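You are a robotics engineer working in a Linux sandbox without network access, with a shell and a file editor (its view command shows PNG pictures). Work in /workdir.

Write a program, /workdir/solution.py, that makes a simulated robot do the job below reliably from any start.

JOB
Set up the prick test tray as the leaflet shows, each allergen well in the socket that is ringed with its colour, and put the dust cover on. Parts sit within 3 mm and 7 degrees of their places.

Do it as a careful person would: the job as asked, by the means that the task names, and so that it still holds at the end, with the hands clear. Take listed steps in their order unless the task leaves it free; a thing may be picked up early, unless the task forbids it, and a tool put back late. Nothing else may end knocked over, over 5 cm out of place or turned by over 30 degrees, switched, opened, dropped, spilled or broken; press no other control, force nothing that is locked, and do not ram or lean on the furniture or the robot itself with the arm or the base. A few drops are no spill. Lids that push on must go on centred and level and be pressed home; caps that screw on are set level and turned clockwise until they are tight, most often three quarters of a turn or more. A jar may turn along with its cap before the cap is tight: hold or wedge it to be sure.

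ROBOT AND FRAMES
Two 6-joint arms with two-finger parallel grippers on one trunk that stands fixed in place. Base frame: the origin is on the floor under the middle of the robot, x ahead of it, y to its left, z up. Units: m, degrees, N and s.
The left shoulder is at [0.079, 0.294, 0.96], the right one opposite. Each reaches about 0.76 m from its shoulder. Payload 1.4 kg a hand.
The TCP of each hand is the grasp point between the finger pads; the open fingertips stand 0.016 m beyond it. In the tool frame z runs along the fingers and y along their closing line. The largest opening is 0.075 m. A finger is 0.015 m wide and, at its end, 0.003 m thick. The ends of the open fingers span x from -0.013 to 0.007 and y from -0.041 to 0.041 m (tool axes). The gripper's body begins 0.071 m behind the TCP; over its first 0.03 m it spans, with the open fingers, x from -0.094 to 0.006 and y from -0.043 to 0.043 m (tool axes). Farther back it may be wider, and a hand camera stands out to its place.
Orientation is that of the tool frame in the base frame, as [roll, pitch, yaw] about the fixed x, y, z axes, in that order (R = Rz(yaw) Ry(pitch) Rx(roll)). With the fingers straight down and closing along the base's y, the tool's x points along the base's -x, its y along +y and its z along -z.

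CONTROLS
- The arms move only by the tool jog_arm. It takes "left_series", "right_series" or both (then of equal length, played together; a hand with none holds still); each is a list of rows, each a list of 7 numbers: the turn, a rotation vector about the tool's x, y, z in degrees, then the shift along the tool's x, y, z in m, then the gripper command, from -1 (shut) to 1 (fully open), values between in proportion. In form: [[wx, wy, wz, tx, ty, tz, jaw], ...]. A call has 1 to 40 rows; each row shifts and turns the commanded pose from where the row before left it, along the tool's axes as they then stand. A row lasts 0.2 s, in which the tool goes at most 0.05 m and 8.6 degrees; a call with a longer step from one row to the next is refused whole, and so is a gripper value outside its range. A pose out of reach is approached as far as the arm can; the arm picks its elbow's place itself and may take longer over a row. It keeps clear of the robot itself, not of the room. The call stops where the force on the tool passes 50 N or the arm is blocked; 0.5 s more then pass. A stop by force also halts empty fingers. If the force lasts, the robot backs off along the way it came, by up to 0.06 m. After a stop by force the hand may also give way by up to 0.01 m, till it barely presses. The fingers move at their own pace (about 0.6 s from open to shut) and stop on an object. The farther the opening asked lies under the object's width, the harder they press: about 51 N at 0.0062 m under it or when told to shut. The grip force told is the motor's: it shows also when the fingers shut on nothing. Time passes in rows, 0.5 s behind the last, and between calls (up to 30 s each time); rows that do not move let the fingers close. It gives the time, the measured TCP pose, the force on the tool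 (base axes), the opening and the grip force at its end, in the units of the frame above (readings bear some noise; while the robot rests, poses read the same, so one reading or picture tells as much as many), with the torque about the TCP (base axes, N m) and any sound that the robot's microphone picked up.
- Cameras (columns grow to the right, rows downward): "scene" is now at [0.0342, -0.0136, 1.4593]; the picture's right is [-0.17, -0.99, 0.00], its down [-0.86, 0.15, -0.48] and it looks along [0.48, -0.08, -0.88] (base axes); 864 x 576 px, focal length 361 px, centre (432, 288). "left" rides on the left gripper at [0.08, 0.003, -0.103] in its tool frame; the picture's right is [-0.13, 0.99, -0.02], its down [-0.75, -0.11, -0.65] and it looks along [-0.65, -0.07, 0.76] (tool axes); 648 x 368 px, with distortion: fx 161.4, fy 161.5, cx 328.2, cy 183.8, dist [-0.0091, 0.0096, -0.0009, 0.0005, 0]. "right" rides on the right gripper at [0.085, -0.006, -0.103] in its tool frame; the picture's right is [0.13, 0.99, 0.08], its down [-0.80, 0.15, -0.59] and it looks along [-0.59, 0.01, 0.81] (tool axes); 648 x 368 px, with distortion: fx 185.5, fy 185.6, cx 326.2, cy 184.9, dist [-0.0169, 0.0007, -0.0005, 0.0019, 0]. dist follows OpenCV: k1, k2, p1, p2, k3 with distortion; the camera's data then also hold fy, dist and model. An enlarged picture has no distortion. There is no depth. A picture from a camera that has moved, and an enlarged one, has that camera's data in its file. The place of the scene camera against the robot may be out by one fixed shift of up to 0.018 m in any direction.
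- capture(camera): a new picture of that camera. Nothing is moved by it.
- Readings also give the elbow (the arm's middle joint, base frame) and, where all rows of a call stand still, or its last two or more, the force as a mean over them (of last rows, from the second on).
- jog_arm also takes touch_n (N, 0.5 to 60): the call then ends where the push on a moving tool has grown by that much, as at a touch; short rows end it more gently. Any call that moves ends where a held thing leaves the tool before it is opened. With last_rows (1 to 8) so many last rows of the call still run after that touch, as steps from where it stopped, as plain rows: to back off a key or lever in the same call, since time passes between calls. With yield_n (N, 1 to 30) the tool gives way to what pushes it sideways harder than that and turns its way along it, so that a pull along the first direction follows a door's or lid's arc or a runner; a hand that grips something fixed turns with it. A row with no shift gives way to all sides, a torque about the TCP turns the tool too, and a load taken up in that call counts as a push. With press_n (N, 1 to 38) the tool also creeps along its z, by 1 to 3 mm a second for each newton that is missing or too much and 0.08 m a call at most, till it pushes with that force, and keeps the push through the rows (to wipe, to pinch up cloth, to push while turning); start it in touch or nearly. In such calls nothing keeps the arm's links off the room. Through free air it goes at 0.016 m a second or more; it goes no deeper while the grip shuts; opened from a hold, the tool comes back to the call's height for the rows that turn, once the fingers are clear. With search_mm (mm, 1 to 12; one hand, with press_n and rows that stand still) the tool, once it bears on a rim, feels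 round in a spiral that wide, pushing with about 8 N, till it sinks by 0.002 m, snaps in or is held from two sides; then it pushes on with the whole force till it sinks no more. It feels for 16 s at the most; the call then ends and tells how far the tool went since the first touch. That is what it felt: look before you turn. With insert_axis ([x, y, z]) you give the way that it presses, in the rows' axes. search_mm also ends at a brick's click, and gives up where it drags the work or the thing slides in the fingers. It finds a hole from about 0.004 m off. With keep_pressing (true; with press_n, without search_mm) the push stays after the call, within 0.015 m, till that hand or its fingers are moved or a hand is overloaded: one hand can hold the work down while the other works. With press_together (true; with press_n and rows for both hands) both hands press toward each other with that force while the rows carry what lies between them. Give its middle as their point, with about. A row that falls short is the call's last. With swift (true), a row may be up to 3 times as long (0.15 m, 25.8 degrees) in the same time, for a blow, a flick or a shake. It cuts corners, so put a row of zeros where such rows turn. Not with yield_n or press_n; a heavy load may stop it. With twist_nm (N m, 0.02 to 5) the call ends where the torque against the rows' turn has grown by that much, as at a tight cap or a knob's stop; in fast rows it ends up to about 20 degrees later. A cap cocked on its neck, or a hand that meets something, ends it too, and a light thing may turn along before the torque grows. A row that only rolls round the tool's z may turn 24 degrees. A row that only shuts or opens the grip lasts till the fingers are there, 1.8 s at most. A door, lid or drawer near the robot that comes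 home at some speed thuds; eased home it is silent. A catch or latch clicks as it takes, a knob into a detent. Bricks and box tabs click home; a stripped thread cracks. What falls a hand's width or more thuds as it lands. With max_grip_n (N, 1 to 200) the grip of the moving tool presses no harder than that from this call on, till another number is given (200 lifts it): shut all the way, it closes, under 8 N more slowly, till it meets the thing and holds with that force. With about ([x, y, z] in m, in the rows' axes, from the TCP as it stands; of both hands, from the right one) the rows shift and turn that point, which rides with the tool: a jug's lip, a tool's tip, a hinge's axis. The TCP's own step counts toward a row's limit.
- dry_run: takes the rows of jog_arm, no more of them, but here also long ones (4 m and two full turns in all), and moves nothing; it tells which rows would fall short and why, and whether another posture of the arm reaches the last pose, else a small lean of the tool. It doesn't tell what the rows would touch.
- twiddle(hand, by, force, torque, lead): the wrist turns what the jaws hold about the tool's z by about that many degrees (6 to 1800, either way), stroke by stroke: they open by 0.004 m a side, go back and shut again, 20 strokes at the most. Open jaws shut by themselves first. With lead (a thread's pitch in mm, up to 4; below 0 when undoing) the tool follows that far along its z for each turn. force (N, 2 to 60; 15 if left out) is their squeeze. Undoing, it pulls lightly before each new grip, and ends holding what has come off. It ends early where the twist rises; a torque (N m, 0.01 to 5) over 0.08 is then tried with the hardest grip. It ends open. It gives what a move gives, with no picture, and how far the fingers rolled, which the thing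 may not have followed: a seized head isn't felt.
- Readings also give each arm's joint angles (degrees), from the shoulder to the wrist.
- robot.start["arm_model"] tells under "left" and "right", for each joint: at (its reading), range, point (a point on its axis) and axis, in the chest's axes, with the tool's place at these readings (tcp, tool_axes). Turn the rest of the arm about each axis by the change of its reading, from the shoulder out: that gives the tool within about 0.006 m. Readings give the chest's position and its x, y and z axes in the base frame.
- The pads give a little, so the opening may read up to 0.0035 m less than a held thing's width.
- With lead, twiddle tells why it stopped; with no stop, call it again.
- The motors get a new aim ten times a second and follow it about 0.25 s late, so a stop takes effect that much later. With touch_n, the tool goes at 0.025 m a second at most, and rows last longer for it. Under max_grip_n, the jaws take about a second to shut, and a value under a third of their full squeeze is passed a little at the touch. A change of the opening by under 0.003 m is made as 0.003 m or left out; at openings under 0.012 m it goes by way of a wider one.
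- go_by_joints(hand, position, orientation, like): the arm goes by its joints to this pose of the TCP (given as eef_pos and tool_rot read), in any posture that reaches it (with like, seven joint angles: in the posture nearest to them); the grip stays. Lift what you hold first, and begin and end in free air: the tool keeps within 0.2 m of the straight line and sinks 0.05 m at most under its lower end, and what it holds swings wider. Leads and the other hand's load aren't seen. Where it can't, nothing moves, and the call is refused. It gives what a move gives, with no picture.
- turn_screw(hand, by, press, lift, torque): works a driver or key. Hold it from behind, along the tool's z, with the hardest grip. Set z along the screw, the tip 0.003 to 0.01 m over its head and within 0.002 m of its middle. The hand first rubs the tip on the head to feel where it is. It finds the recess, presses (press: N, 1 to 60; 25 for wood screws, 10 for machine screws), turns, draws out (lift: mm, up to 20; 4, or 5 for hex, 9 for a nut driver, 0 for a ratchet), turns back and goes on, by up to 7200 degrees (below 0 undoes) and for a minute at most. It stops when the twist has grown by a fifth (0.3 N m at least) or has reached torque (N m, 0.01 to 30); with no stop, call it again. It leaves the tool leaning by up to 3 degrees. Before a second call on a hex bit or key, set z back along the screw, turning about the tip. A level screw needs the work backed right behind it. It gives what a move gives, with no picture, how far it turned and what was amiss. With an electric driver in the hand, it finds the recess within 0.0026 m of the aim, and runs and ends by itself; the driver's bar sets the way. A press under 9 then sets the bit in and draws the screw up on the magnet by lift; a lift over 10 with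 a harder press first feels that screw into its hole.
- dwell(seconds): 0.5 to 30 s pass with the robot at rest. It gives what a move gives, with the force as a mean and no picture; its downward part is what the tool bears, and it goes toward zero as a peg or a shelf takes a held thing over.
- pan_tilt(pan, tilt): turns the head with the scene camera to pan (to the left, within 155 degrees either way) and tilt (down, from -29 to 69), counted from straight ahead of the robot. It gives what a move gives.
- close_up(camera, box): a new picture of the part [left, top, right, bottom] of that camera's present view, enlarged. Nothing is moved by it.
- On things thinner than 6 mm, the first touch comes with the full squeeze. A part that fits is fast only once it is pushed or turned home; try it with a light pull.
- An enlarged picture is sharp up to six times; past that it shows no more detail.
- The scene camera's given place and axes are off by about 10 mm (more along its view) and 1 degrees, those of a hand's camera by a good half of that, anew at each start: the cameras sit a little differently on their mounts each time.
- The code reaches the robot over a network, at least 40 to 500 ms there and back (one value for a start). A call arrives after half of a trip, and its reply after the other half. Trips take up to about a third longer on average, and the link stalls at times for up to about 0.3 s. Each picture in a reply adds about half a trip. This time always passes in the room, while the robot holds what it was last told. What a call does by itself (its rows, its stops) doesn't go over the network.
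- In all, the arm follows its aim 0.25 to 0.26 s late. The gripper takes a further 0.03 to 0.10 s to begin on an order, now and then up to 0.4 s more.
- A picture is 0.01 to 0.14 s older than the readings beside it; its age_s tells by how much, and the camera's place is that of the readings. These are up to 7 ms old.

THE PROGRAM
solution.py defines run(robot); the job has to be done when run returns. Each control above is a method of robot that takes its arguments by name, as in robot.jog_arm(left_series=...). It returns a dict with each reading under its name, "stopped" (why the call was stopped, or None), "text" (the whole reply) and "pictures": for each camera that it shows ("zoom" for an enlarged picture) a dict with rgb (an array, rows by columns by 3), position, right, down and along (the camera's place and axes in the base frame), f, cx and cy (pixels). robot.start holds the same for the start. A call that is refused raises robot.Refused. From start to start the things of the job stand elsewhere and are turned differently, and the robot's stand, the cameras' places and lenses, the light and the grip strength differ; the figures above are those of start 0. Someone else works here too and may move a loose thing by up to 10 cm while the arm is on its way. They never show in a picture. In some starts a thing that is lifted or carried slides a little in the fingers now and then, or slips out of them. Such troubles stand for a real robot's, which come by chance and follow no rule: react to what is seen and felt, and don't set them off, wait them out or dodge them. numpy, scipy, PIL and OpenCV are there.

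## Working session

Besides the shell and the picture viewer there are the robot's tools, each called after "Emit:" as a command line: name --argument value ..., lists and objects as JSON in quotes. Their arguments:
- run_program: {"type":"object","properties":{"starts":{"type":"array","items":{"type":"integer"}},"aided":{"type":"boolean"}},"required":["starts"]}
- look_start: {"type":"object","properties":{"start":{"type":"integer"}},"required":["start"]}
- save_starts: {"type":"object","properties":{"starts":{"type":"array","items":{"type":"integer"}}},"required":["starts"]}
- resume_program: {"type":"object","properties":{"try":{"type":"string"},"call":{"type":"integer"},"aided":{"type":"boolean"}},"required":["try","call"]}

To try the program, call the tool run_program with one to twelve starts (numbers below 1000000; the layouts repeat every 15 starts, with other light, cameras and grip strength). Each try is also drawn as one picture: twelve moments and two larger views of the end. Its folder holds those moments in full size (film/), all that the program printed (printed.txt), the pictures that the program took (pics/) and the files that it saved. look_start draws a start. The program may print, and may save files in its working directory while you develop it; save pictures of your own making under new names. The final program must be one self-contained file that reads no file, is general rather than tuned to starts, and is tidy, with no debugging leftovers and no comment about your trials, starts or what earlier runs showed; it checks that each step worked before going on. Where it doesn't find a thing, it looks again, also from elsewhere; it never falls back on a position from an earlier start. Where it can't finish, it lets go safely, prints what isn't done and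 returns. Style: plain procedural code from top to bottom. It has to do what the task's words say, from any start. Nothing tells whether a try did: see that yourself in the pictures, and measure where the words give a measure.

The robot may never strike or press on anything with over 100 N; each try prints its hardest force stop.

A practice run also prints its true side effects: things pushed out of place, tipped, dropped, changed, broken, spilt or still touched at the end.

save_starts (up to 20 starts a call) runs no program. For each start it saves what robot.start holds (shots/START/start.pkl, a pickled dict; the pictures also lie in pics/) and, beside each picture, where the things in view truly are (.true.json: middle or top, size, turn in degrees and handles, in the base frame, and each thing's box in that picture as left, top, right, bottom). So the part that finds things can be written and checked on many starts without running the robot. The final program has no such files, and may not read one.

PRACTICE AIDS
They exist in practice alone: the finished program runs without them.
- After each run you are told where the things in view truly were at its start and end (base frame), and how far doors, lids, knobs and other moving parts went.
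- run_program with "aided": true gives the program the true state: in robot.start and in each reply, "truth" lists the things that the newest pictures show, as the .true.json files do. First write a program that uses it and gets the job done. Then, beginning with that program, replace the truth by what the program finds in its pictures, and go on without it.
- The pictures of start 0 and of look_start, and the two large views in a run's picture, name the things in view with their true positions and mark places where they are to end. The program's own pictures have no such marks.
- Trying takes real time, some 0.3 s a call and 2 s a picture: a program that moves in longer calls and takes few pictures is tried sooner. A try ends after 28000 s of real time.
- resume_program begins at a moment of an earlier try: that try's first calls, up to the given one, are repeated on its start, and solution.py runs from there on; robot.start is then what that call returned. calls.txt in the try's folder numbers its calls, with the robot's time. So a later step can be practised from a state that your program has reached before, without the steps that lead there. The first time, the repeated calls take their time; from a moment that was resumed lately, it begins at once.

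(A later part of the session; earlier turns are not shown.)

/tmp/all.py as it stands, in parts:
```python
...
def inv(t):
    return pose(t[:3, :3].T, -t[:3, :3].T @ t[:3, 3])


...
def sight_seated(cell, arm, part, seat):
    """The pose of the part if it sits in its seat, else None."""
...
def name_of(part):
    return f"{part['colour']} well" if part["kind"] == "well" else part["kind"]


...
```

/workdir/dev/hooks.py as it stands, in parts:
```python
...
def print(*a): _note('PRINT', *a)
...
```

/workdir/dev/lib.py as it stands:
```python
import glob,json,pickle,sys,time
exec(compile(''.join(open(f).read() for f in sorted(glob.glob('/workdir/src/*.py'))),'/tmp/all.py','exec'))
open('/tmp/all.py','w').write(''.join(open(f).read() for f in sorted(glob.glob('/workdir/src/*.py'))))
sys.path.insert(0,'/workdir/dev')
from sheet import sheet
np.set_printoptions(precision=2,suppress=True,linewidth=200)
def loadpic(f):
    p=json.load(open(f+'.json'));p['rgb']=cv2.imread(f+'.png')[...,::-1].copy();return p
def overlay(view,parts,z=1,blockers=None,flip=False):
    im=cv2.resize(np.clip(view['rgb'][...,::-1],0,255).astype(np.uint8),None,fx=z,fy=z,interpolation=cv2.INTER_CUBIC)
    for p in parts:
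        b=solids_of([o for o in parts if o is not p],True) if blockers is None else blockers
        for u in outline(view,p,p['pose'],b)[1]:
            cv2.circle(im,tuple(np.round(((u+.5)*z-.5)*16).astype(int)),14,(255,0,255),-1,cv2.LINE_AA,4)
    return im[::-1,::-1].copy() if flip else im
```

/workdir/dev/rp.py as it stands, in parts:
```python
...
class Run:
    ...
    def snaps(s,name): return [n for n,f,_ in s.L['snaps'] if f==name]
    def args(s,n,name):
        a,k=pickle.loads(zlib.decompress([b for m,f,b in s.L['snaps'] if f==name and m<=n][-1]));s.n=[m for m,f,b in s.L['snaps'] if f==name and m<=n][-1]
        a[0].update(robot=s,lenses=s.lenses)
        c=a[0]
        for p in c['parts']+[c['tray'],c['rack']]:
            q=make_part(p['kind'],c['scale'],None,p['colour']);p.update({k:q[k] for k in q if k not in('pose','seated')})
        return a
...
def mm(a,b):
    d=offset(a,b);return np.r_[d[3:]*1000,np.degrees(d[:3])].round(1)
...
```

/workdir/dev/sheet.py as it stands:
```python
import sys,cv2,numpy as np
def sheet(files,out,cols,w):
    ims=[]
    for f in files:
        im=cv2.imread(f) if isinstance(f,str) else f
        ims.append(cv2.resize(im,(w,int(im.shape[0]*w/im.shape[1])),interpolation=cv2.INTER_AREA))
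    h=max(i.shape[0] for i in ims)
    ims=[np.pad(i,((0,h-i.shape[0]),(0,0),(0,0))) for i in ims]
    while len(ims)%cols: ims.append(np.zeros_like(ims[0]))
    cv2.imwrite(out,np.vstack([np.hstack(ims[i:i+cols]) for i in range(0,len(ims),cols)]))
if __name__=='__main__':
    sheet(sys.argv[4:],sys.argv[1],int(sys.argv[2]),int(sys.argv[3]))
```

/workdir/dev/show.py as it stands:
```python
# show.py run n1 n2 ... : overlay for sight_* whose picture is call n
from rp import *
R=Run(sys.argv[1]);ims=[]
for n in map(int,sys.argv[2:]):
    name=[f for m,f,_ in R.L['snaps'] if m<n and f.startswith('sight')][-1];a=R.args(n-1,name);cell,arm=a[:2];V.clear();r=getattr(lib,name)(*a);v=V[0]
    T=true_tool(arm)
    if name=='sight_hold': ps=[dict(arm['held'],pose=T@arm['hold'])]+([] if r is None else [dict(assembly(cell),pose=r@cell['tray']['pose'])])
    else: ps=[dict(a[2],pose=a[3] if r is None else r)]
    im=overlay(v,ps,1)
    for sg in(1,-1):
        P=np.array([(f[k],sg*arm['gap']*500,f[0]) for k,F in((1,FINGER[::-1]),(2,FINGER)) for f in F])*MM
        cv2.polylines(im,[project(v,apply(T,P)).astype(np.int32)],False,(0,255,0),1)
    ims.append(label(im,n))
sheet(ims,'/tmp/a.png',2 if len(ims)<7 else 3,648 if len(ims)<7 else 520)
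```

```bash
cd /workdir; wc runs/016_start*/log.txt; cut -c1-170 runs/016_start2/log.txt | head -150
```

```text
   301   4853  25457 runs/016_start1/log.txt
   351   5718  29827 runs/016_start2/log.txt
   159   2379  12812 runs/016_start4/log.txt
   305   4628  24608 runs/016_start8/log.txt
   299   4739  24721 runs/016_start9/log.txt
  1415  22317 117425 total
  50 cal scale 0.99 [477.7   2.2 774. ] True [array([ 5.3,  1.5, -6.6]), array([ 6.5,  2.4, -3. ])]
  56 survey 23.86 [('red', '[250. 300. 763.]t0'), ('brow', '[358. 261. 771.]t0'), ('gree', '[482. 205. 771.]t0'), ('oran', '[557.  78. 771.]t0'), ('blac', '[416. 265. 771
  56 == red right cost 4.2 72/40>72/40 w19  0.15
  59   approach x1 [-2.7  0.4  5.5  0.3  0.   0.5] F [-0.3 -0.6  0.5]
  60   resting well=0.63 [ 0.2  2.1  1.6 -0.   0.1 -0. ]
  61   approach x1 [ 0.5 -1.  -0.  -0.  -0.2  0.2] F [-0.5  0.6 -0.9]
  62   grip 18.20 F [-1.3 -3.6  0.6]
  63   lift [-0.8 -0.7 38.3 -0.8  0.3  0.1] gap 18.20
  65   approach x1 [ 2.9 -1.4 10.1  1.3 -0.2  0.1] F [2.1 2.2 0.4]
  66   hold well=0.77 tray=0.84 dhold [-0.9  0.3 -5.   0.1  0.8 -0.1] drift [-0.6 -0.6  1.5  0.  -0.   0.1] miss [ 2.5 -2.8 55.   0.4 -0.1  0. ]
  68   approach x2 [-0.1 -0.1 -0.9 -0.1 -0.  -0.1] F [-1.4 -1.5 -0.4]
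  69   hold well=0.77 tray=0.84 dhold [ 0.2 -0.  -0.3 -0.2 -0.3  0.2] drift [-1.2 -0.4  1.   0.1  0.   0.1] miss [ 0.3 -0.6 19.5  0.3  0.1 -0.1]
  70   lower [ 0.2  0.7  5.8  0.2 -0.2 -0.4] F [-0.9 -1.4  5.1]
  71 STOP stopped in row 5 (right hand): it sank and bears again, or is held from two sides; the commanded pose is now the measured one
  71   FEEL [ -0.8  -0.6 -12.6   0.3   0.1  -0.3] [ 0.4  1.2 -0.3] t 4.60 ['the right tool went since the first touch: [-0.0008, -0.0007, -0.0137]', 'stopped in row 5 (ri
  72   hold well=0.73 tray=0.81 dhold [ 0.  -0.  -0.2  0.   0.2 -0. ] drift [-1.4 -0.7  1.9  0.1  0.   0.1] miss [-0.3  0.3  0.3  0.2 -0.  -0.7]
  74   lift [-1.2 -0.5 38.3 -0.1  0.1  0. ] gap 28.10
  75   seated tray=0.82 well=0.70 [-0.3 -0.1 -0.2  0.6 -0.3 -0. ]
  75 == brown left cost 1.6 11/20>-84/20 w19  0.18
  80   approach x1 [ 0.5 -2.1  2.3  0.  -0.1 -0.1] F [-0.3  0.3  0.4]
  81   resting well=0.83 [-1.3 -1.   0.7  0.1  0.1 -0. ]
  82   approach x1 [-1.   0.4  0.5 -0.  -0.   0. ] F [-0.3 -0.8  0.8]
  83   grip 18.70 F [-0.6 -0.5  0.6]
  84   lift [-2.1 -0.9 38.2  0.1  0.6 -0.2] gap 18.70
  86   approach x1 [ 1.4 -2.3  8.2 -0.2 -0.8 -0. ] F [0.2 0.7 0.1]
  87   hold well=0.82 tray=0.86 dhold [-0.2 -0.1 -1.3 -0.1  0.   0. ] drift [-0.9  0.   1.3 -0.2  0.   0.1] miss [ 2.5 -2.1 50.2  0.1 -0.9 -0.1]
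  88   approach x1 [-0.1 -0.1  1.8 -0.1  0.   0.1] F [ 0.3 -0.9  1.1]
  89   hold well=0.83 tray=0.86 dhold [ 0.2  0.  -0.4  0.1 -0.1 -0. ] drift [-1.1  0.6  1.7 -0.3  0.   0.1] miss [ 0.1 -0.3 21.6 -0.1  0.1  0. ]
  90   lower [-0.2 -0.  -1.3 -0.   0.1 -0.1] F [0.7 0.2 0.2]
  91   lower [ 0.   0.   1.2 -0.   0.2  0. ] F [-3.5  0.9  1.9]
  92   hold well=0.79 tray=0.83 dhold [ 0.1 -0.  -0.2  0.  -0.3 -0. ] drift [-1.6  0.6  1.1 -0.2 -0.   0.1] miss [ 0.5  0.1 -0.1 -0.4  0.2  0. ]
  94   lift [-3.7  2.1 35.   0.6  1.1 -0.1] gap 27.80
  95   seated tray=0.87 well=0.78 [ 0.2  0.1 -0.  -1.   0.5 -0. ]
  95 == green left cost 1.5 -36/20>-84/20 w19  0.14
  98   approach x1 [ 3.7 -1.2  8.7 -0.1 -1.2 -0. ] F [ 1.5 -0.8  0.3]
  99   resting well=0.79 [-1.8 -0.7  0.3 -0.2 -0.1  0. ]
 100   approach x1 [-1.2 -0.4 -0.2 -0.2  0.3  0.2] F [0.4 0.1 0.2]
 101   grip 18.70 F [ 0.1 -0.5 -0.6]
 102   lift [-1.8  1.7 37.8  0.2  0.8  0. ] gap 18.70
 104   approach x1 [ 0.5 -2.4  4.5  0.1 -0.4 -0.1] F [ 4.6 -2.2 -0.4]
 105   hold well=0.80 tray=0.88 dhold [-0.8 -0.1 -3.4 -0.  -0.2  0. ] drift [-0.3  0.   1.3 -0.2  0.   0.1] miss [ 0.8 -2.  48.6  0.1 -0.4 -0.2]
 109   approach x4 [0.1 0.6 0.1 0.1 0.1 0. ] F [-0.4  0.   0.2]
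 110   hold well=0.81 tray=0.86 dhold [ 0.2  0.  -0.3  0.1 -0.2 -0. ] drift [-0.8  0.5  1.7 -0.3 -0.   0.1] miss [ 0.5  0.4 19.9  0.   0.2  0.1]
 111   lower [ 0.1  0.3  1.6 -0.1  0.1  0.1] F [-2.5  0.6  1. ]
 112   lower [ 0.2 -0.1  2.5 -0.1  0.1  0.1] F [ 0.1 -1.1  3.8]
 113   hold well=0.84 tray=0.85 dhold [ 0.1  0.  -0.1 -0.  -0.   0. ] drift [-1.   0.4  2.  -0.3 -0.   0.2] miss [ 0.4  0.   0.2 -0.1  0.1  0. ]
 115   lift [-1.7  2.1 34.5  0.2  0.8 -0.1] gap 27.80
 116   seated tray=0.88 well=0.78 [ 0.2 -0.1  0.  -1.   0.5 -0. ]
 116 == orange left cost 1.9 0/30>-84/30 w19  0.14
 119   approach x1 [ 1.7 -0.4 14.2 -0.4 -1.1  0.2] F [ 0.2 -0.2  0.4]
 120   resting well=0.76 [-1.1 -0.8  0.7  0.  -0.  -0. ]
 122   approach x2 [-0.7 -0.2 -0.6 -0.1  0.3  0.3] F [-1.3  0.7  1.9]
 123   grip 18.50 F [-0.5  0.6 -1. ]
 124   lift [-1.9  1.4 33.5  0.4  0.8 -0. ] gap 18.50
 126   approach x1 [-0.  -2.6 11.7 -0.3 -0.8 -0.1] F [ 0.9 -1.5  0.2]
 127   hold well=0.79 tray=0.88 dhold [ 0.9 -0.2 -0.1 -0.2 -0.4  0.1] drift [-0.7  0.   2.5 -0.2 -0.   0.1] miss [ 0.6 -1.9 50.9 -0.5 -1.1 -0.2]
 128   approach x1 [-0.4  0.2 -1.1 -0.3 -0.1  0.1] F [0.3 0.2 0.7]
 129   hold well=0.84 tray=0.82 dhold [ 0.2  0.  -0.3 -0.1 -0.2  0. ] drift [-1.2  0.3  2.5 -0.3 -0.   0.2] miss [ 0.2  0.2 19.  -0.3 -0.2 -0. ]
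 130   lower [ 0.9 -0.9  5.8 -0.1  0.  -0. ] F [ 1.1 -0.8  2.4]
 131 STOP stopped in row 5 (left hand): it sank and bears again, or is held from two sides; the commanded pose is now the measured one
 131   FEEL [ -1.7  -0.9 -13.7  -0.2   0.4  -0. ] [-0.2  0.5 -0.3] t 3.20 ['the left tool went since the first touch: [-0.0006, -0.0003, -0.0139]', 'stopped in row 5 (lef
 132   hold well=0.79 tray=0.83 dhold [ 0.2  0.  -0.2  0.1 -0.  -0.1] drift [-1.9  0.   2.6 -0.3 -0.   0.2] miss [-0.4 -1.5 -0.  -0.4  0.5 -0.1]
 134   lift [ 0.1  0.4 38.5  0.3  0.3 -0. ] gap 28.30
 135   seated tray=0.88 well=0.84 [-0.2  0.4 -0.1 -1.  -0.6  0. ]
 135 == black left cost 2.2 0/30>-84/30 w19  0.15
 138   approach x1 [ 1.7 -0.6  6.9 -0.2 -0.8  0.3] F [-0.7  0.4  1.1]
 139   resting well=0.80 [-2.2 -1.4  0.6  0.  -0.1 -0. ]
 140   approach x1 [-0.2  0.5 -1.3 -0.1 -0.1 -0.2] F [-0.7 -0.9 -0.4]
 141   grip 18.20 F [0.5 0.2 0.4]
 142   lift [-1.1  1.1 39.9  0.   0.8  0. ] gap 18.20
 144   approach x1 [-0.4 -2.3  0.7  0.1 -0.3 -0.1] F [ 5.3 -3.3  0. ]
 145   hold well=0.83 tray=0.88 dhold [-1.4 -0.2 -1.1  0.3 -0.1 -0.2] drift [-0.3  0.1  2.  -0.1  0.   0.2] miss [-0.1 -3.  42.3  0.1 -0.  -0.2]
 149   approach x4 [-0.2  0.2  1.2  0.1 -0.1 -0. ] F [-0.7  0.   0.7]
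 150   hold well=0.80 tray=0.83 dhold [-0.1 -0.   0.1  0.  -0.3 -0. ] drift [-1.  -0.2  3.  -0.2 -0.   0.2] miss [ 0.5  0.4 20.1 -0.1 -0.  -0.1]
 151   lower [-0.   0.6  0.6 -0.2  0.  -0.1] F [ 0.3 -0.8  0.8]
 152   lower [-0.2  0.7  1.9 -0.1  0.   0. ] F [-1.   0.4 -0.4]
 153   hold well=0.84 tray=0.82 dhold [ 0.   0.  -0.1  0.  -0.1 -0. ] drift [-1.   0.6  2.7 -0.2 -0.   0.3] miss [-0.2 -0.1  0.2 -0.2  0.  -0.1]
 155   lift [-1.6  2.3 37.8  0.3  0.4  0. ] gap 28.10
 156   seated tray=0.87 well=0.71 None
 164 survey 10.12 [('blac', '[499. -70. 771.]t0')]
 164 == black right cost 6.0 -71/0>-72/0 w19  0.12
 167   approach x1 [-0.3  1.   3.   0.6  0.2  0.2] F [ 0.3  0.2 -0.2]
 168   resting well=0.54 [-3.1 -1.6  0.3 -0.1  0.  -0. ]
 172   approach x4 [-1.6 -1.2  7.3 -0.3  0.5  0.2] F [ 0.3 -0.5  8.9]
 173   grip 18.70 F [ 1.2 -0.7  7.3]
 174   lift [-2.1 -0.6 21.7 -0.5  1.2 -0.1] gap 18.70
 176   approach x1 [-2.  -1.3  8.5 -0.1 -0.4  0.2] F [0.2 0.2 0.8]
 177   hold well=0.71 tray=0.81 dhold [ 1.6  0.2 -9.9  0.2  0.1  0. ] drift [ 0.2  0.5  0.8  0.1 -0.  -0.1] miss [-2.3 -0.2 59.5 -0.1 -0.2  0.3]
 179   approach x2 [ 0.6 -0.7 -0.5 -0.2  0.2  0.2] F [-4.2 -2.5 -0.7]
 180   hold well=0.71 tray=0.82 dhold [ 0.3  0.  -0.3  0.1  0.  -0. ] drift [-0.9  0.5  0.7  0.  -0.   0.1] miss [ 1.5 -0.5 19.8 -0.2  0.3  0. ]
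 181   approach x1 [ 0.4 -0.2  0.5  0.  -0.   0. ] F [1.2 0.5 0.1]
 182   hold well=0.73 tray=0.78 dhold [ 0.2 -0.1 -0.3  0.2 -0.  -0. ] drift [-0.   1.2  1.   0.  -0.  -0. ] miss [-0.6 -0.8 20.4 -0.1  0.1  0.1]
 183   lower [-0.4  0.3  0.2 -0.1  0.2  0.1] F [-0.2 -0.6  0.4]
 184   lower [ 0.2  0.5  1.9 -0.1  0.1  0.1] F [0.7 0.  1.1]
 185   hold well=0.68 tray=0.73 dhold [ 0.1  0.  -0.3 -0.2 -0.1  0. ] drift [-0.3  0.9  1.   0.  -0.  -0.1] miss [ 0.4  1.   0.1 -0.  -0.1  0.2]
 187   lift [-1.7 -0.3 38.2 -0.4  0.6  0.1] gap 28.60
 188   seated tray=0.79 well=0.68 None
 196 survey 10.07 [('blac', '[499. -70. 771.]t0')]
 196 == black right cost 6.0 -72/0>-72/0 w19  0.11
 199   approach x1 [-4.2  2.2  0.9  0.4  0.4  0.5] F [ 4.   1.4 -0.1]
 200   resting well=0.52 [-2.7 -1.6  0.3 -0.1 -0.   0. ]
 204   approach x4 [ 3.6  3.4  0.5  0.8 -0.7 -0.2] F [0.  2.2 7.1]
 205   grip 18.50 F [-0.6 -0.4  4.5]
 206   lift [-1.6 -0.7 26.4 -0.8  0.5  0.1] gap 18.50
 208   approach x1 [-0.5 -0.7  3.9  0.1 -0.1 -0.3] F [1.4 0.9 0.4]
 209   hold well=0.59 tray=0.82 dhold [-0.2  0.6 -1.2 -0.3  1.7  0. ] drift [ 0.9  0.8  1.3  0.  -0.   0.1] miss [-0.8 -1.5 45.9  1.8  0.2 -0.4]
 211   approach x2 [-0.4  0.4 -1.   0.1  0.1 -0.3] F [-0.9 -1.1 -0.1]
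 212   hold well=0.55 tray=0.78 dhold [ 0.2  0.3 -0.2 -0.3  0.3  0. ] drift [ 0.5  0.7  1.   0.  -0.   0.1] miss [ 0.2  0.7 19.4  0.4 -0.  -0.3]
 213   lower [ 1.5  0.2  2.9 -0.  -0.2 -0.1] F [-0.5 -0.7 -0.8]
 214   lower [ 2.1 -0.4 11.2 -0.  -0.3 -0.2] F [-1.  -1.8  3.7]
 215   hold well=0.66 tray=0.76 dhold [-1.5 -1.  -1.3  1.2 -5.6  0. ] drift [ 0.9  1.4  0.4  0.  -0.   0.2] miss [ 1.3 -2.7 11.1 -5.8 -0.8 -0.4]
 216   lift [-0.7 -1.1 14.7 -0.2  0.5 -0. ] gap 18.50
 220   approach x4 [ 0.   1.1 -0.5  0.1 -0.1 -0. ] F [ 0.8 -0.3 -0.6]
 221   hold well=0.65 tray=0.75 dhold [ 0.3  0.5 -0.2  0.1  0.3  0. ] drift [ 0.5  1.1  1.1  0.  -0.   0.2] miss [ 0.4  1.2 19.5  0.4  0.1 -0.1]
 222   lower [-0.1  1.1  3.3 -0.2 -0.2  0.1] F [2.7 0.4 3.8]
 223   lower [ 0.5  0.6 12.9 -0.1 -0.2  0. ] F [ 0.6 -0.1  7.5]
 224   hold well=0.67 tray=0.75 dhold [ 0.3 -0.4 -0.4 -0.2  0.2 -0. ] drift [ 0.9  0.9  0.3  0.  -0.   0.2] miss [-0.4  0.8 12.   0.1 -0.3  0.1]
 225   lift [-1.4 -0.1 11.  -0.3  0.9  0.1] gap 18.50
 226   approach x1 [-0.6 -0.4 -0.9 -0.1  0.3  0.1] F [-0.4 -0.7 -0.1]
 227   hold well=0.70 tray=0.78 dhold [ 4.7 -0.1 -4.  -0.9  4.1 -0.1] drift [ 0.7  0.9  1.   0.  -0.   0.2] miss [-2.4  3.9 23.4  4.1  0.7  0.2]
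 231   approach x4 [-0.8  0.8 -0.5  0.1  0.1 -0.1] F [1.  0.1 0. ]
 232   hold well=0.71 tray=0.77 dhold [ 2.8 -0.5 -3.  -0.1  1.5 -0. ] drift [ 1.3  0.3  1.   0.  -0.   0.1] miss [-2.7  3.9 22.4  1.5  0.5  0. ]
 233   approach x1 [-0.3  0.3  0.2  0.2 -0.2  0.2] F [0.5 0.2 1.1]
 234   hold well=0.63 tray=0.78 dhold [-0.2 -0.3  0.1  0.5 -0.2 -0. ] drift [ 0.8  0.7  1.2  0.  -0.1  0.2] miss [ 0.  -0.3 19.8 -0.2  0.3  0.1]
 235   lower [ 1.3  0.2 10.9 -0.  -0.   0.1] F [1.6 0.5 7.2]
 236   FEEL [-2.3 -2.  -2.9  4.2 -5.5 -0.7] [-2.1 -0.7  7.8] t 16.90 ['the right tool went since the first touch: [-0.0002, 0.0002, -0.0004]']
 237   hold well=0.66 tray=0.78 dhold [-0.1 -0.  -0.1  0.4 -0.6 -0. ] drift [-1.  -1.3 -1.1  0.   0.   0.4] miss [ 2.   1.  18.4  3.5 -5.3 -1. ]
 238   lift [-12.6  -5.5   5.   -1.8   3.    0.4] gap 18.50
 242   approach x4 [ 0.4 -3.3 -2.4 -1.1 -0.3 -0.3] F [ 0.1 -0.3 11.8]
 243   hold well=0.63 tray=0.80 dhold [-0.2 -0.  -0.2  0.  -0.4 -0. ] drift [ 1.3  0.2 -0.6  0.  -0.   0.2] miss [-0.  -3.2 19.3 -1.5 -0.4 -0.4]
 247   approach x4 [-0.9  0.1 -0.6 -0.3  0.2  0. ] F [-0.2 -0.7 11.9]
 248   hold well=0.61 tray=0.76 dhold [ 0.3  0.1 -0.2  0.1  0.5  0. ] drift [ 1.   1.2 -0.4  0.  -0.   0.3] miss [-0.6 -0.6 19.3  0.2  0.4 -0.1]
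 249   lower [-0.6 -0.2 10.6  0.3  0.3  0.1] F [-1.3 -0.4 14.9]
 250   FEEL [ 0.  -2.3  0.7  2.8 -3.6 -0.2] [0.9 2.5 6.3] t 16.80 ['the right tool went since the first touch: [-0.0001, 0.0006, 0.0001]']
 251   hold well=0.69 tray=0.79 dhold [ 0.1 -0.1 -0.1  0.2  0.1 -0. ] drift [ 1.2 -1.9  0.1  0.   0.   0.2] miss [-0.3  1.3 18.9  3.1 -3.2  0.1]
 252   lift [-9.9 -4.8  9.1 -2.1  2.6  0.2] gap 18.50
 256   approach x4 [-1.  -2.6 -1.  -0.6  0.1 -0.2] F [ 0.4 -0.8 11.9]
 257   hold well=0.68 tray=0.76 dhold [-0.3 -0.1 -0.2  0.4  0.1 -0. ] drift [ 1.1  1.1 -0.6  0.  -0.   0.3] miss [-1.1 -2.9 19.3 -0.6  0.5 -0.1]
 257 PRINT black well: it did not go into its seat
 258   lift [ 3.   2.4 20.  -0.6  0.5 -0. ] gap 18.50
 258 hook plan_move ValueError('matmul: Input operand 0 does not have enough dimensions (has 0, gufunc core with signature (n?,k),(k,m?)->(n?,m?) requires 1)')
 260   approach x1 [-2.1  1.4 -1.  -0.1  0.3  0. ] F [-0.9  0.4 -0.7]
 261   hold well=0.66 dhold [-0.1  0.1 -0.  -0.1 -0.1  0. ] drift [0. 0. 0. 0. 0. 0.] miss [-2.3  1.5 41.1 -0.   0.4  0. ]
 262   lower [-1.9 -1.   4.9  0.1  0.1  0.2] F [-1.  -0.7  8.2]
 264   lift [ 1.7  2.5 38.9  0.4 -0.3  0.2] gap 28.30
 264 == black right cost 1.7 120/20>72/20 w19  0.14
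 267   approach x1 [ 2.   0.   4.5  0.5 -0.2 -0.1] F [0.9 0.2 0.6]
 268   resting well=0.79 [-5.7  3.3 -0.5  0.2  0.1  0. ]
 269   approach x1 [-0.6 -0.6  0.8  0.  -0.2 -0.1] F [-1.2 -0.6  0.8]
 270   grip 18.70 F [-0.5  0.3  0.1]
```

```bash
cd /workdir
cd dev; cat > s1.py <<'EOF'
# all sight_seated fits: miss vs seat
from rp import *
import lib
F=[]
_l=lib.locate
def loc(views,part,*a,**k):
    r=_l(views,part,*a,**k);F.append((part['kind'],r));return r
lib.locate=loc
for name in sys.argv[1:]:
    R=Run(name);print(name)
    for n in R.snaps('sight_seated'):
        cell,arm,part,seat=R.args(n,'sight_seated');F.clear();r=lib.sight_seated(cell,arm,part,seat)
        d=F[0][1][0]@inv(cell['tray']['pose']);m=mm(d@seat,F[1][1][0])
        if part['kind']!='well' or r is None or abs(m).max()>1.5: print(' ',n+1,name_of(part)[:6],arm['side'][0],'%.2f %.2f'%(F[0][1][1],F[1][1][1]),m,r is not None)
EOF
python3 s1.py 016_start2 016_start9 016_start1 016_start8
```

```text
016_start2
  156 black  l 0.87 0.71 [ 0.   2.7  1.2  0.3  0.1 -0. ] False
  188 black  r 0.79 0.68 [-1.   2.5  3.4  0.5  2.1 -0. ] False
  408 plate l 0.74 0.89 [-0.1  0.1  1.8  0.   0.5 -0.1] True
  430 applic l 0.59 0.80 [ 0.8  1.2 -0.1 -0.6 -0.   0. ] True
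  451 applic r 0.51 0.61 [-0.1  0.6  1.2  0.4  0.3  0.7] True
  473 applic r 0.59 0.72 [-2.3  0.6  1.4  0.9 -1.  -0.7] True
  496 applic r 0.60 0.67 [-0.2 -0.6  1.   0.9 -0.5 -0.3] True
  514 applic r 0.63 0.72 [-0.9 -1.3  0.7  0.7 -0.4 -1.8] True
  537 cover r 0.42 0.80 [ 0.1  0.3  1.2  0.2  0.1 -0.1] True
016_start9
  207 white  l 0.74 0.76 [-0.6 -0.4 -0.1  2.2 -2.1 -0. ] True
  322 plate r 0.75 0.92 [-0.6  0.9  1.1  0.1  0.   0.1] True
  350 applic r 0.68 0.67 [-0.6 -1.   0.2 -0.2 -0.5  0.5] True
  369 applic r 0.71 0.64 [-0.2 -0.1  0.5  0.6  0.2 -0.5] True
  393 applic r 0.72 0.78 [-0.6 -0.  -0.1 -3.2  0.5  0.3] True
  412 applic r 0.68 0.71 [ 0.4 -0.5  0.8 -3.2 -0.4 -0.5] True
  438 applic r 0.69 0.70 [ 0.2 -0.4  0.  -0.7  0.8  0.9] True
  461 cover r 0.43 0.79 [ 0.1  0.2  0.7  0.2  0.2 -0.1] True
016_start1
  125 brown  r 0.86 0.63 [-1.5  0.5  0.6  0.2 -2.5  0. ] True
  314 plate l 0.74 0.91 [ 0.2 -0.1  0.2 -0.   0.  -0.1] True
  332 applic l 0.73 0.73 [ 0.9  0.3 -0.5  0.6  0.  -0.5] True
  365 applic r 0.60 0.72 [ 0.9  0.8  0.1 -0.8 -0.8  0.2] True
  386 applic r 0.69 0.80 [-1.5  1.   0.  -3.3 -1.1 -1.4] True
  405 applic r 0.60 0.72 [ 0.1  0.5 -0.1 -1.  -0.8 -0.3] True
  424 applic r 0.69 0.65 [ 1.  -1.   0.6  1.  -0.8  0.8] True
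  446 cover r 0.40 0.81 [ 0.7  1.1  0.3  0.1 -0.   0.1] True
016_start8
  113 green  l 0.79 0.78 [-0.4  0.4  1.8 -1.1  0.6  0. ] True
  188 blue w l 0.69 0.75 [ 1.   1.   2.3 -0.6 -1.1 -0. ] True
  206 yellow l 0.70 0.83 [ 0.1  0.2  2.1 -1.1  0.5 -0. ] True
  264 plate l 0.68 0.89 [-0.6  0.4  1.   0.1  0.1 -0. ] True
  283 applic l 0.63 0.74 [ 0.2  0.5  1.8 -0.4 -0.4  0.3] True
  301 applic l 0.64 0.75 [-0.4  1.3  0.1 -0.1  0.1  0.1] True
  322 applic l 0.74 0.79 [-0.4  2.   0.2 -0.8  0.  -0.7] True
  340 applic l 0.78 0.75 [ 0.7 -0.1  0.  -0.8 -0.2  0.4] True
  362 applic l 0.77 0.73 [ 0.   1.5  0.1  0.5 -0.5  1.3] True
```

View /workdir/runs/016_start2/film.png

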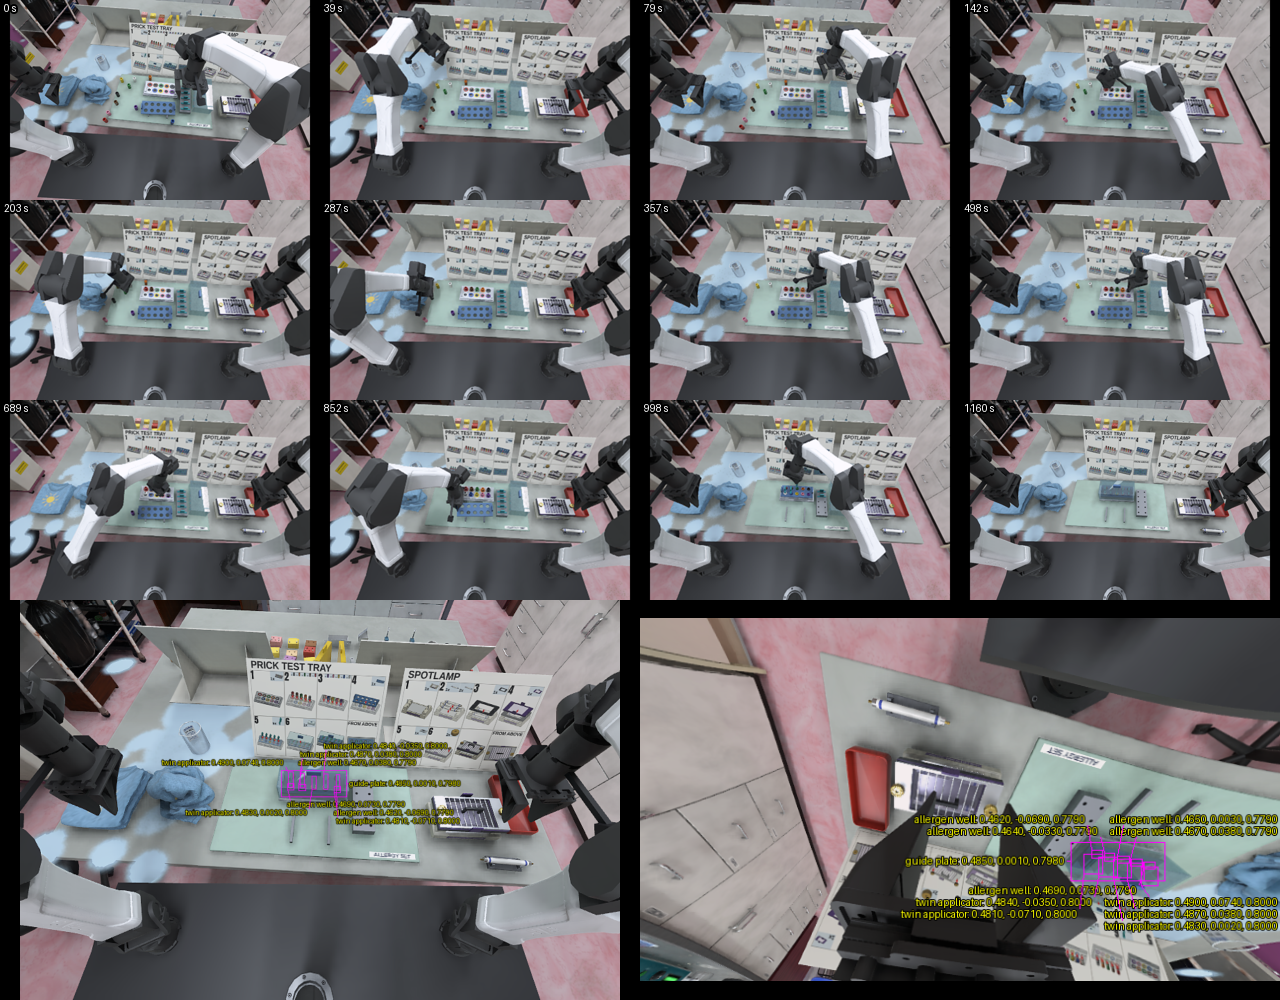

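```bash
cd /workdir/dev; python3 show.py 016_start2 156 188 473 514 534 537; grep -n "== cover" -A40 ../runs/016_start8/log.txt | cut -c5-200 | sed 's/  */ /g' | head -42
```

```text
 362 == cover left cost 0.8 -75/40>14/40 w43 0.10
 365 approach x1 [-1.3 -3.2 7.9 -0. -0.5 0.3] F [ 3.9 -2.4 0.9]
 366 resting cove=0.88 [-0.4 -0.2 1.9 -0.2 -0. -0.2]
 367 approach x1 [-0.9 0.8 -1.3 0.4 0. -0.4] F [-0.1 -0.5 0.2]
 368 grip 42.90 F [-0.3 1.3 -0.6]
 369 lift [-2.3 2.4 35.6 0.7 1.1 0.1] gap 42.90
 371 approach x1 [-1.9 -1.3 2.6 -0.5 -0.5 0.6] F [-0.4 0.1 -1.6]
 372 hold cove=0.58 tray=0.51 dhold [ 0.4 0.1 1. -0.2 0. -0.6] drift [-1.2 0.3 -1.7 -0.1 0. 0. ] miss [ 0.4 -2.2 71.3 -0.7 -0.5 1.1]
 375 approach x3 [-0.3 1. 0.1 0.4 -0.1 0.1] F [-0.4 -0.6 0.6]
 376 hold cove=0.66 tray=0.42 dhold [ 0.4 0. -0.5 -0.4 -0.2 -0.3] drift [-2.1 -0.5 -1. -0. -0. -0.3] miss [ 0.2 2.2 12.3 0.4 -0.2 0.9]
 377 approach x1 [ 0.2 0.8 -0.2 -0. -0.1 0.4] F [ 0.4 -0.8 0.4]
 378 hold cove=0.64 tray=0.42 dhold [ 0.1 -0. -0.1 -0.1 -0. -0.1] drift [-2.2 0.2 -1.1 -0.1 -0. -0.2] miss [ 0.2 0.1 12.7 0.1 -0.1 0.4]
 379 lower [-0.2 -1.1 8.4 0.2 -0.2 -0.1] F [-2.1 -1.5 4.9]
 380 FEEL [ 8.4 -0.3 -6.8 0.7 -7.6 1.1] [-1.2 2. 8.5] t 17.10 ['the left tool went since the first touch: [0.0102, 0.0032, -0.0053]']
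 381 hold cove=0.64 tray=0.42 dhold [ 13.5 0.6 -16.7 -0.3 12.7 0.2] drift [-4.1 -3.8 -2.6 -0.1 -0. -0.6] miss [ 0.7 -0.4 6.6 -1.6 4.5 1.3]
 382 lift [-2.1 -0.8 2.9 -0.5 1.5 0.4] gap 42.90
 386 approach x4 [ 0.1 -0.9 -4.8 -0.4 0.4 -0.4] F [-1.1 -0.9 4.6]
 387 hold cove=0.70 tray=0.33 dhold [-0.1 -0.2 -0.8 0.5 0.5 0.2] drift [-3.1 -2.4 -2.3 0.1 0. -0.9] miss [-0.1 0.9 9.6 -0.8 0.8 -0.3]
 390 approach x3 [-0.2 -0.4 -1.9 -0.2 0.2 -0.2] F [-1.1 -0.6 5.2]
 391 hold cove=0.69 tray=0.30 dhold [-0.1 -0.3 0. -0.2 -0.4 -0.6] drift [0. 0. 0. 0. 0. 0.] miss [-3.5 -3.3 8.6 -0.3 -0.2 -0.5]
 395 approach x4 [-2.3 0.6 -3.1 0. 0.7 0. ] F [-0.2 -0.1 -0.7]
 396 hold cove=0.67 tray=0.29 dhold [-0.2 -0.4 0.1 0.4 -0.1 -0.3] drift [0. 0. 0. 0. 0. 0.] miss [-3. 0.2 9.7 -0.4 0.5 -0.1]
 400 approach x4 [-0.9 0.9 -1.9 0.2 0.7 -0.2] F [ 0.7 0.3 -1.2]
 401 hold cove=0.68 tray=0.31 dhold [-0.1 -0.7 -0.2 0. -0.1 -0.4] drift [-3. -2.2 -1.8 -0. -0. -0.4] miss [ 1.2 2.6 12.8 -0.1 0.6 0.4]
 402 approach x1 [-0.6 0. -0.2 0.3 0.2 -0.1] F [-0.3 0. 0. ]
 403 hold cove=0.72 tray=0.34 dhold [ 0.2 0. -0.3 -0.2 0.1 -0.2] drift [-3.4 -2.3 -1.8 -0. -0.1 -0.6] miss [-0.8 0.5 12.6 0.2 0.2 0.3]
 404 lower [ 3.2 -1. 9.9 -0.2 -1.6 0.4] F [-1.3 0.5 3.5]
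 405 STOP stopped in row 5 (left hand): it sank and bears again, or is held from two sides; the commanded pose is now the measured one
 405 FEEL [ 6.9 5. -3.9 1.2 -8.1 3. ] [ 0.6 -0.1 -0.4] t 13.80 ['the left tool went since the first touch: [0.0064, 0.0048, -0.004]', 'stopped in row 5 (left hand): it sank and bears again, 
 406 hold cove=0.71 tray=0.32 dhold [ 20.8 -4.1 -21.7 -0.2 24.5 0.4] drift [-1.5 -2.2 -0.6 -0.1 -0. -0. ] miss [-4.9 -6. -1.3 -4.4 14.1 2.9]
 407 lift [-4.2 -1. 11.8 0.1 1.8 -0.3] gap 42.90
 410 approach x3 [ 0.4 -0.1 1.1 0.1 -0.2 0.3] F [-2. 0.7 3.4]
 411 hold cove=0.75 tray=0.35 dhold [-2.4 2.7 -2.6 0.3 0.2 -0.4] drift [-0.8 0.9 -1.1 -0.1 0. -0.1] miss [-4.4 -0.9 16.1 -0.4 -0.3 -0.5]
 411 PRINT cover: it did not go into its seat
 412 lift [-0.7 0.3 33.4 0.5 1.5 -0.3] gap 42.90
 412 == cover NOPLAN 0.32
 412 Traceback (most recent call last):
 File "solution.py", line 1500, in run
 try: _run(_Proxy(robot))
 ~~~~^^^^^^^^^^^^^^^
 File "solution.py", line 1423, in run
 seat_part(cell, part)
```

View /tmp/a.png

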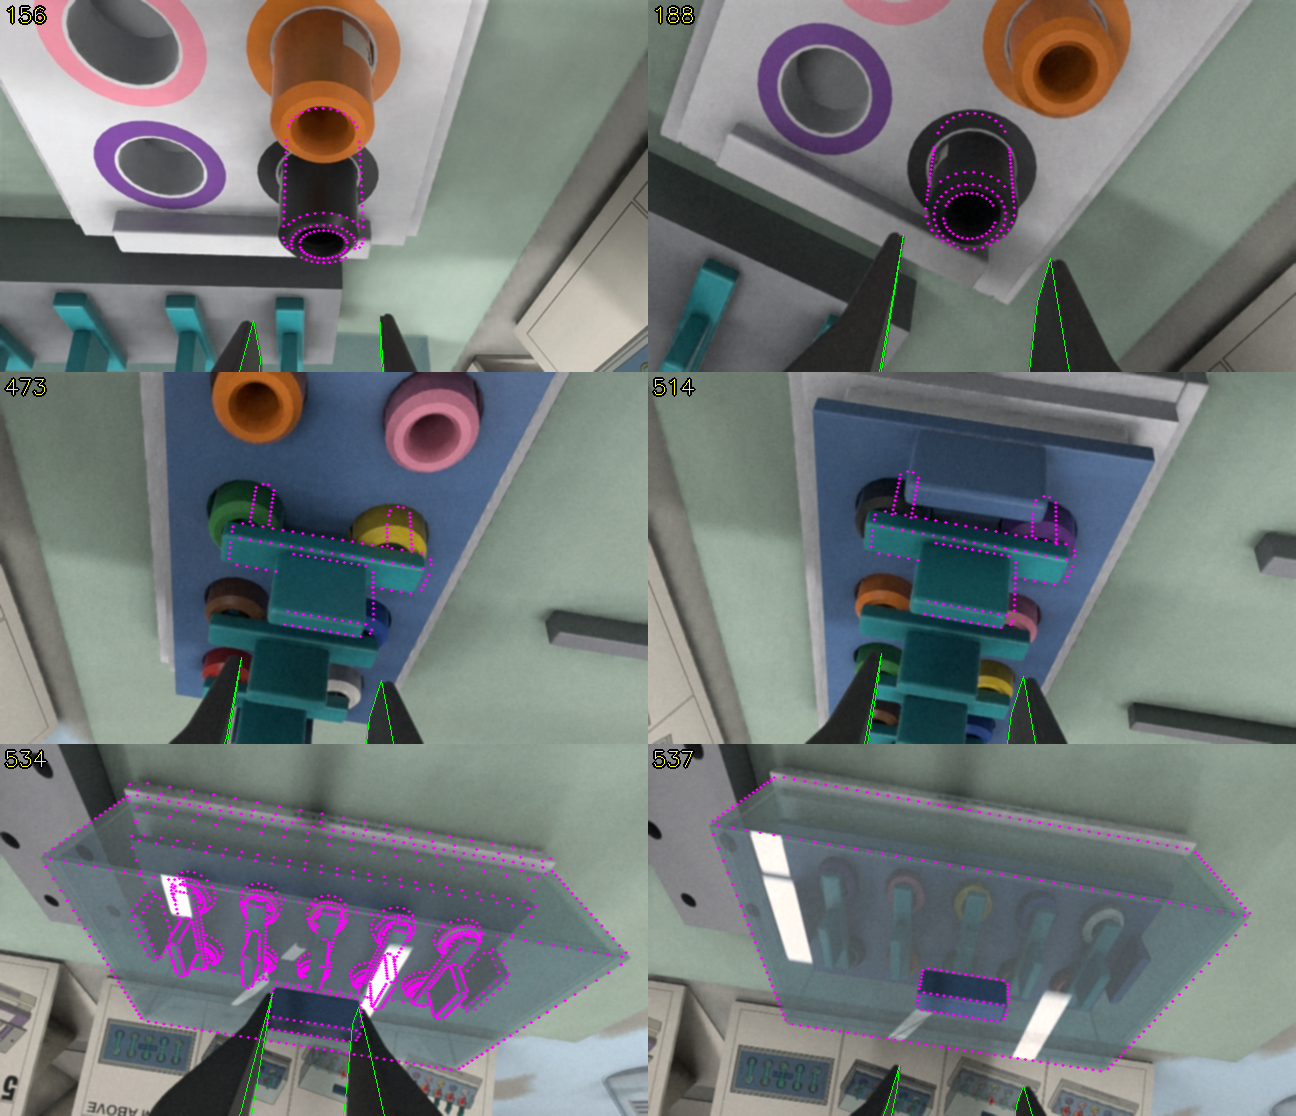

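```bash
cd /workdir/runs; grep -n "== white" -A60 016_start4/log.txt | cut -d- -f2- | sed 's/^[0-9]*://; s/  */ /g' | cut -c1-150 | head -44; echo; grep -B7 -A3 "slid" 016_start9/log.txt | sed 's/  */ /g' | cut -c1-150
```

```text
30>-47/53 w18 stopover t7 2.01
 186 approach x1 [ 0.5 -0.8 1.7 0.1 -0.6 -0.9] F [0.4 0.4 0.3]
 187 resting well=0.70 [ 8.3 -5.6 1.4 0. -0. -0.3]
 187 PRINT white well: it has moved
 188 lift [-0.1 0.7 40.2 0.1 0.5 0.1] gap 32.50
30>-47/53 w18 stopover t7 2.13
 191 approach x1 [ 0.7 -0.5 4.2 -0. -0.2 -0.4] F [-0.6 -0.4 0.9]
 192 resting well=0.73 [ 0.3 0.5 0.5 -0. 0. 0.1]
 193 approach x1 [ 0.5 0. 1.8 -0.1 -0.2 0. ] F [ 0.8 -0.1 2.9]
 194 grip 17.50 F [-0.6 1.5 -0.1]
 195 lift [-1.7 1. 37.8 0.2 0.3 0.2] gap 17.50
 197 STOP stopped in row 5 (left hand): the held thing left the tool; the commanded pose is now the measured one
 197 PRINT white well: it slipped out of the fingers
 198 lift [ 0.8 0.2 40.3 0.1 0. 0. ] gap 0.00
 206 survey 9.48 [('whit', '[457. 74. 759.]t90')]
 208 approach x1 [-1.2 -3.4 3.5 0.5 -0.3 -0.1] F [ 0.6 -0.4 -0.4]
 209 PRINT white well: it is not where it was seen
 210 lift [-0.6 -0.6 37.6 -0.1 0.4 -0.4] gap 0.00
 218 survey 10.23 [('whit', '[494. -96. 759.]t90')]
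 220 approach x1 [ 1.8 0.2 4.4 0.1 -0.3 0.3] F [ 0.4 0.1 -0.1]
 221 PRINT white well: it is not where it was seen
 222 lift [-0.2 -0.1 35.7 -0.3 0.6 0. ] gap 27.00
 230 survey 9.25 [('whit', '[ 337. -198. 767.]t0')]
23/30>-60/30 w18 0.14
 233 approach x1 [-0.7 -1.2 3.4 0.2 -0.8 -0.2] F [ 1.3 -0.8 0.6]
 234 resting well=0.36 [ 1.3 -2.5 1.2 0.2 0.2 -0. ]
 235 approach x1 [-1.2 0.6 -1.5 0.2 -0.1 0.2] F [-1.3 1.1 1.4]
 236 grip 17.70 F [-0.5 0.4 0.6]
 237 lift [-0. 2.7 36.8 0.4 0.3 -0. ] gap 17.70
 239 approach x1 [ 1. -2.5 10.8 -0.6 -0.4 0.2] F [-0.5 -0.7 0.1]
 240 hold well=0.60 tray=0.81 dhold [ 0.6 -0.4 -4.7 -0.9 7.2 0.5] drift [-1.7 -0.2 -0. -0.1 -0. 0.2] miss [ 1. -0.2 56.6 6.2 2.4 0.1]
 244 approach x4 [-0.3 -0.1 -0.9 0.1 -0.1 0.1] F [-0.5 0.6 -0.3]
 245 hold well=0.57 tray=0.68 dhold [ 0. -0.1 -0.1 0.2 -0.1 -0.1] drift [-2.7 -1.6 0.2 -0.2 0. 0. ] miss [ 0.6 1.4 17.7 -0. -0. 0.2]
 247 approach x2 [-0.6 0.1 -0.5 0.3 0. -0. ] F [ 1.5 -0.9 0.4]
 248 hold well=0.51 tray=0.68 dhold [ 0.1 0. -0.2 0.2 0. -0.2] drift [-2.6 -2.1 0.5 -0.2 0. -0.1] miss [-0.7 1. 18.2 0.2 0.3 0. ]
 249 lower [ 0.1 2.2 -0. 0. -0.1 0.2] F [-1. 0.4 0.3]
 250 lower [ 0.6 2.1 6.4 0. -0.1 0.2] F [-2.2 1.6 4.4]
 251 hold well=0.50 tray=0.69 dhold [-0.1 -0. -0.1 0.1 -0.3 -0. ] drift [-1.7 -1. 0.2 0. 0.1 0. ] miss [-0.3 0.9 4.8 -0.5 -0.2 0.2]
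 253 lift [ 0.8 0.3 33.3 -0. 0. -0. ] gap 26.50
 254 seated tray=0.74 well=0.39 None
 262 survey 9.41 [('whit', '[473. 61. 767.]t0')]
72/10>-72/10 w18 0.11
 265 approach x1 [-0. -2.3 4.9 0.1 -0.5 0. ] F [-0.4 0.8 0.4]
 266 PRINT white well: it is not where it was seen

 59 approach x1 [-0.3 -0.5 3. 0.1 0.1 0.4] F [-0.9 -1. -0.2]
 60 resting well=0.80 [-0.7 1.9 1.5 0.2 -0.1 0. ]
 62 approach x2 [-0.3 -0.5 -0.1 -0. -0.3 -0. ] F [ 0.6 0. -0.9]
 63 grip 18.00 F [-0.2 0.6 0.6]
 64 lift [ 0.4 0.8 42. -0.3 0.4 -0.1] gap 18.00
 66 approach x1 [ 0.8 -3.2 8.6 0.7 -0.5 -0.2] F [-4.5 -1. 0.9]
 67 hold well=0.65 tray=0.87 dhold [-2.6 -0.1 -4.9 0.3 8.7 -0.3] drift [-0.4 1.2 0.2 0. 0. 0. ] miss [ 1. -5.4 55.9 -7.7 1.8 -0.2]
 67 PRINT red well: it slid in the fingers
 68 lift [-0. -0.3 40.8 -0.1 0.1 0. ] gap 18.00
 68 hook plan_move ValueError('matmul: Input operand 0 does not have enough dimensions (has 0, gufunc core with signature (n?,k),(k,m?)->(n?,m?) requi
 70 approach x1 [ 1.7 1.3 6.4 -0. -0.8 0. ] F [-0.3 0. -1.1]
```

```bash
cd /workdir/runs; for s in 2 1; do awk '/== applicator/{a=1} /== cover/{a=0} a' 016_start$s/log.txt | grep -B3 "seated" | grep -v "^--" | sed 's/  */ /g; s/hold.*miss/miss/; s/ F .*//; s/ gap.*//; s/tray=.*appl=....//' | cut -d' ' -f3- | paste - - - - ; done
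```

```text
lower [ 0.4 -0.1 2.3 -0. -0.3 -0.1]	miss [ 0.3 0.6 1. 0.4 -0.5 -0.2]	lift [-1.1 2.1 36.9 -0. 0.6 0. ]	seated  [ 0.8 1.2 -0.1 -0.6 -0. 0. ]
lower [ 0.3 1.1 3.5 -0.2 -0.6 -0.1]	miss [ 0.2 1.3 1.6 -1.8 -0.9 -0.1]	lift [-1.6 -1. 37. -0.2 0.4 -0. ]	seated  [-0.1 0.6 1.2 0.4 0.3 0.7]
lower [-1.4 1.2 3.4 -0.5 -0.2 0. ]	miss [-1.2 0.9 0.5 -1. -0.2 -0.2]	lift [-1.3 -1.2 36.7 -0.3 0.6 -0. ]	seated  [-2.3 0.7 1.4 0.9 -1. -0.7]
lower [-0.2 -0.6 2.8 0.1 -0.1 -0. ]	miss [-0.4 0.3 0.9 -0. -0.2 0. ]	lift [-1. 0.3 38.2 -0.2 0.5 0. ]	seated  [-0.2 -0.6 1. 0.9 -0.5 -0.3]
lower [ 0.6 -0.6 2. 0.2 0.1 0.1]	miss [ 0.4 -0.1 0.6 0.3 -0. 0.4]	lift [-0.4 -0.7 37.6 -0.1 0.4 -0.1]	seated  [-0.9 -1.3 0.7 0.7 -0.4 -1.8]
lower [ 1.3 0.6 1.5 0.2 -0.3 -0.2]	miss [ 1.2 0.1 -0.6 0.1 -0.6 -0.2]	lift [-1.5 0.8 36.2 0.2 0.8 -0. ]	seated  [ 0.9 0.3 -0.5 0.6 0. -0.5]
lower [ 0.4 -0. 3.1 -0. -0.1 0.3]	miss [ 0.4 0.9 0.4 -0.4 -0.3 0.3]	lift [-0.4 1. 45.5 -0.1 0.1 -0.1]	seated  [ 0.9 0.8 0.1 -0.8 -0.8 0.2]
lower [ 0.1 2.6 1.2 -0.4 -0.2 0.3]	miss [ 0.4 1.1 0.1 -0.5 -0.4 0.2]	lift [-2.4 -0.6 37.8 -0.2 0.4 0. ]	seated  [-1.5 1. 0. -3.3 -1.1 -1.4]
lower [ 1. 0.3 1.9 -0.2 -0.4 -0.1]	miss [ 0.7 1.6 -0.6 -0.5 -0.4 -0.1]	lift [-1.2 -0.2 38.1 -0.1 0.2 -0. ]	seated  [ 0.1 0.5 -0.1 -1. -0.8 -0.3]
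lower [ 0.5 1.2 1.6 -0.3 -0.4 0.1]	miss [ 1. 0.9 -0.5 0. -0.1 -0.1]	lift [-2.9 -1.6 37.8 -0.2 0.7 -0. ]	seated  [ 1. -1. 0.6 1. -0.8 0.8]
```

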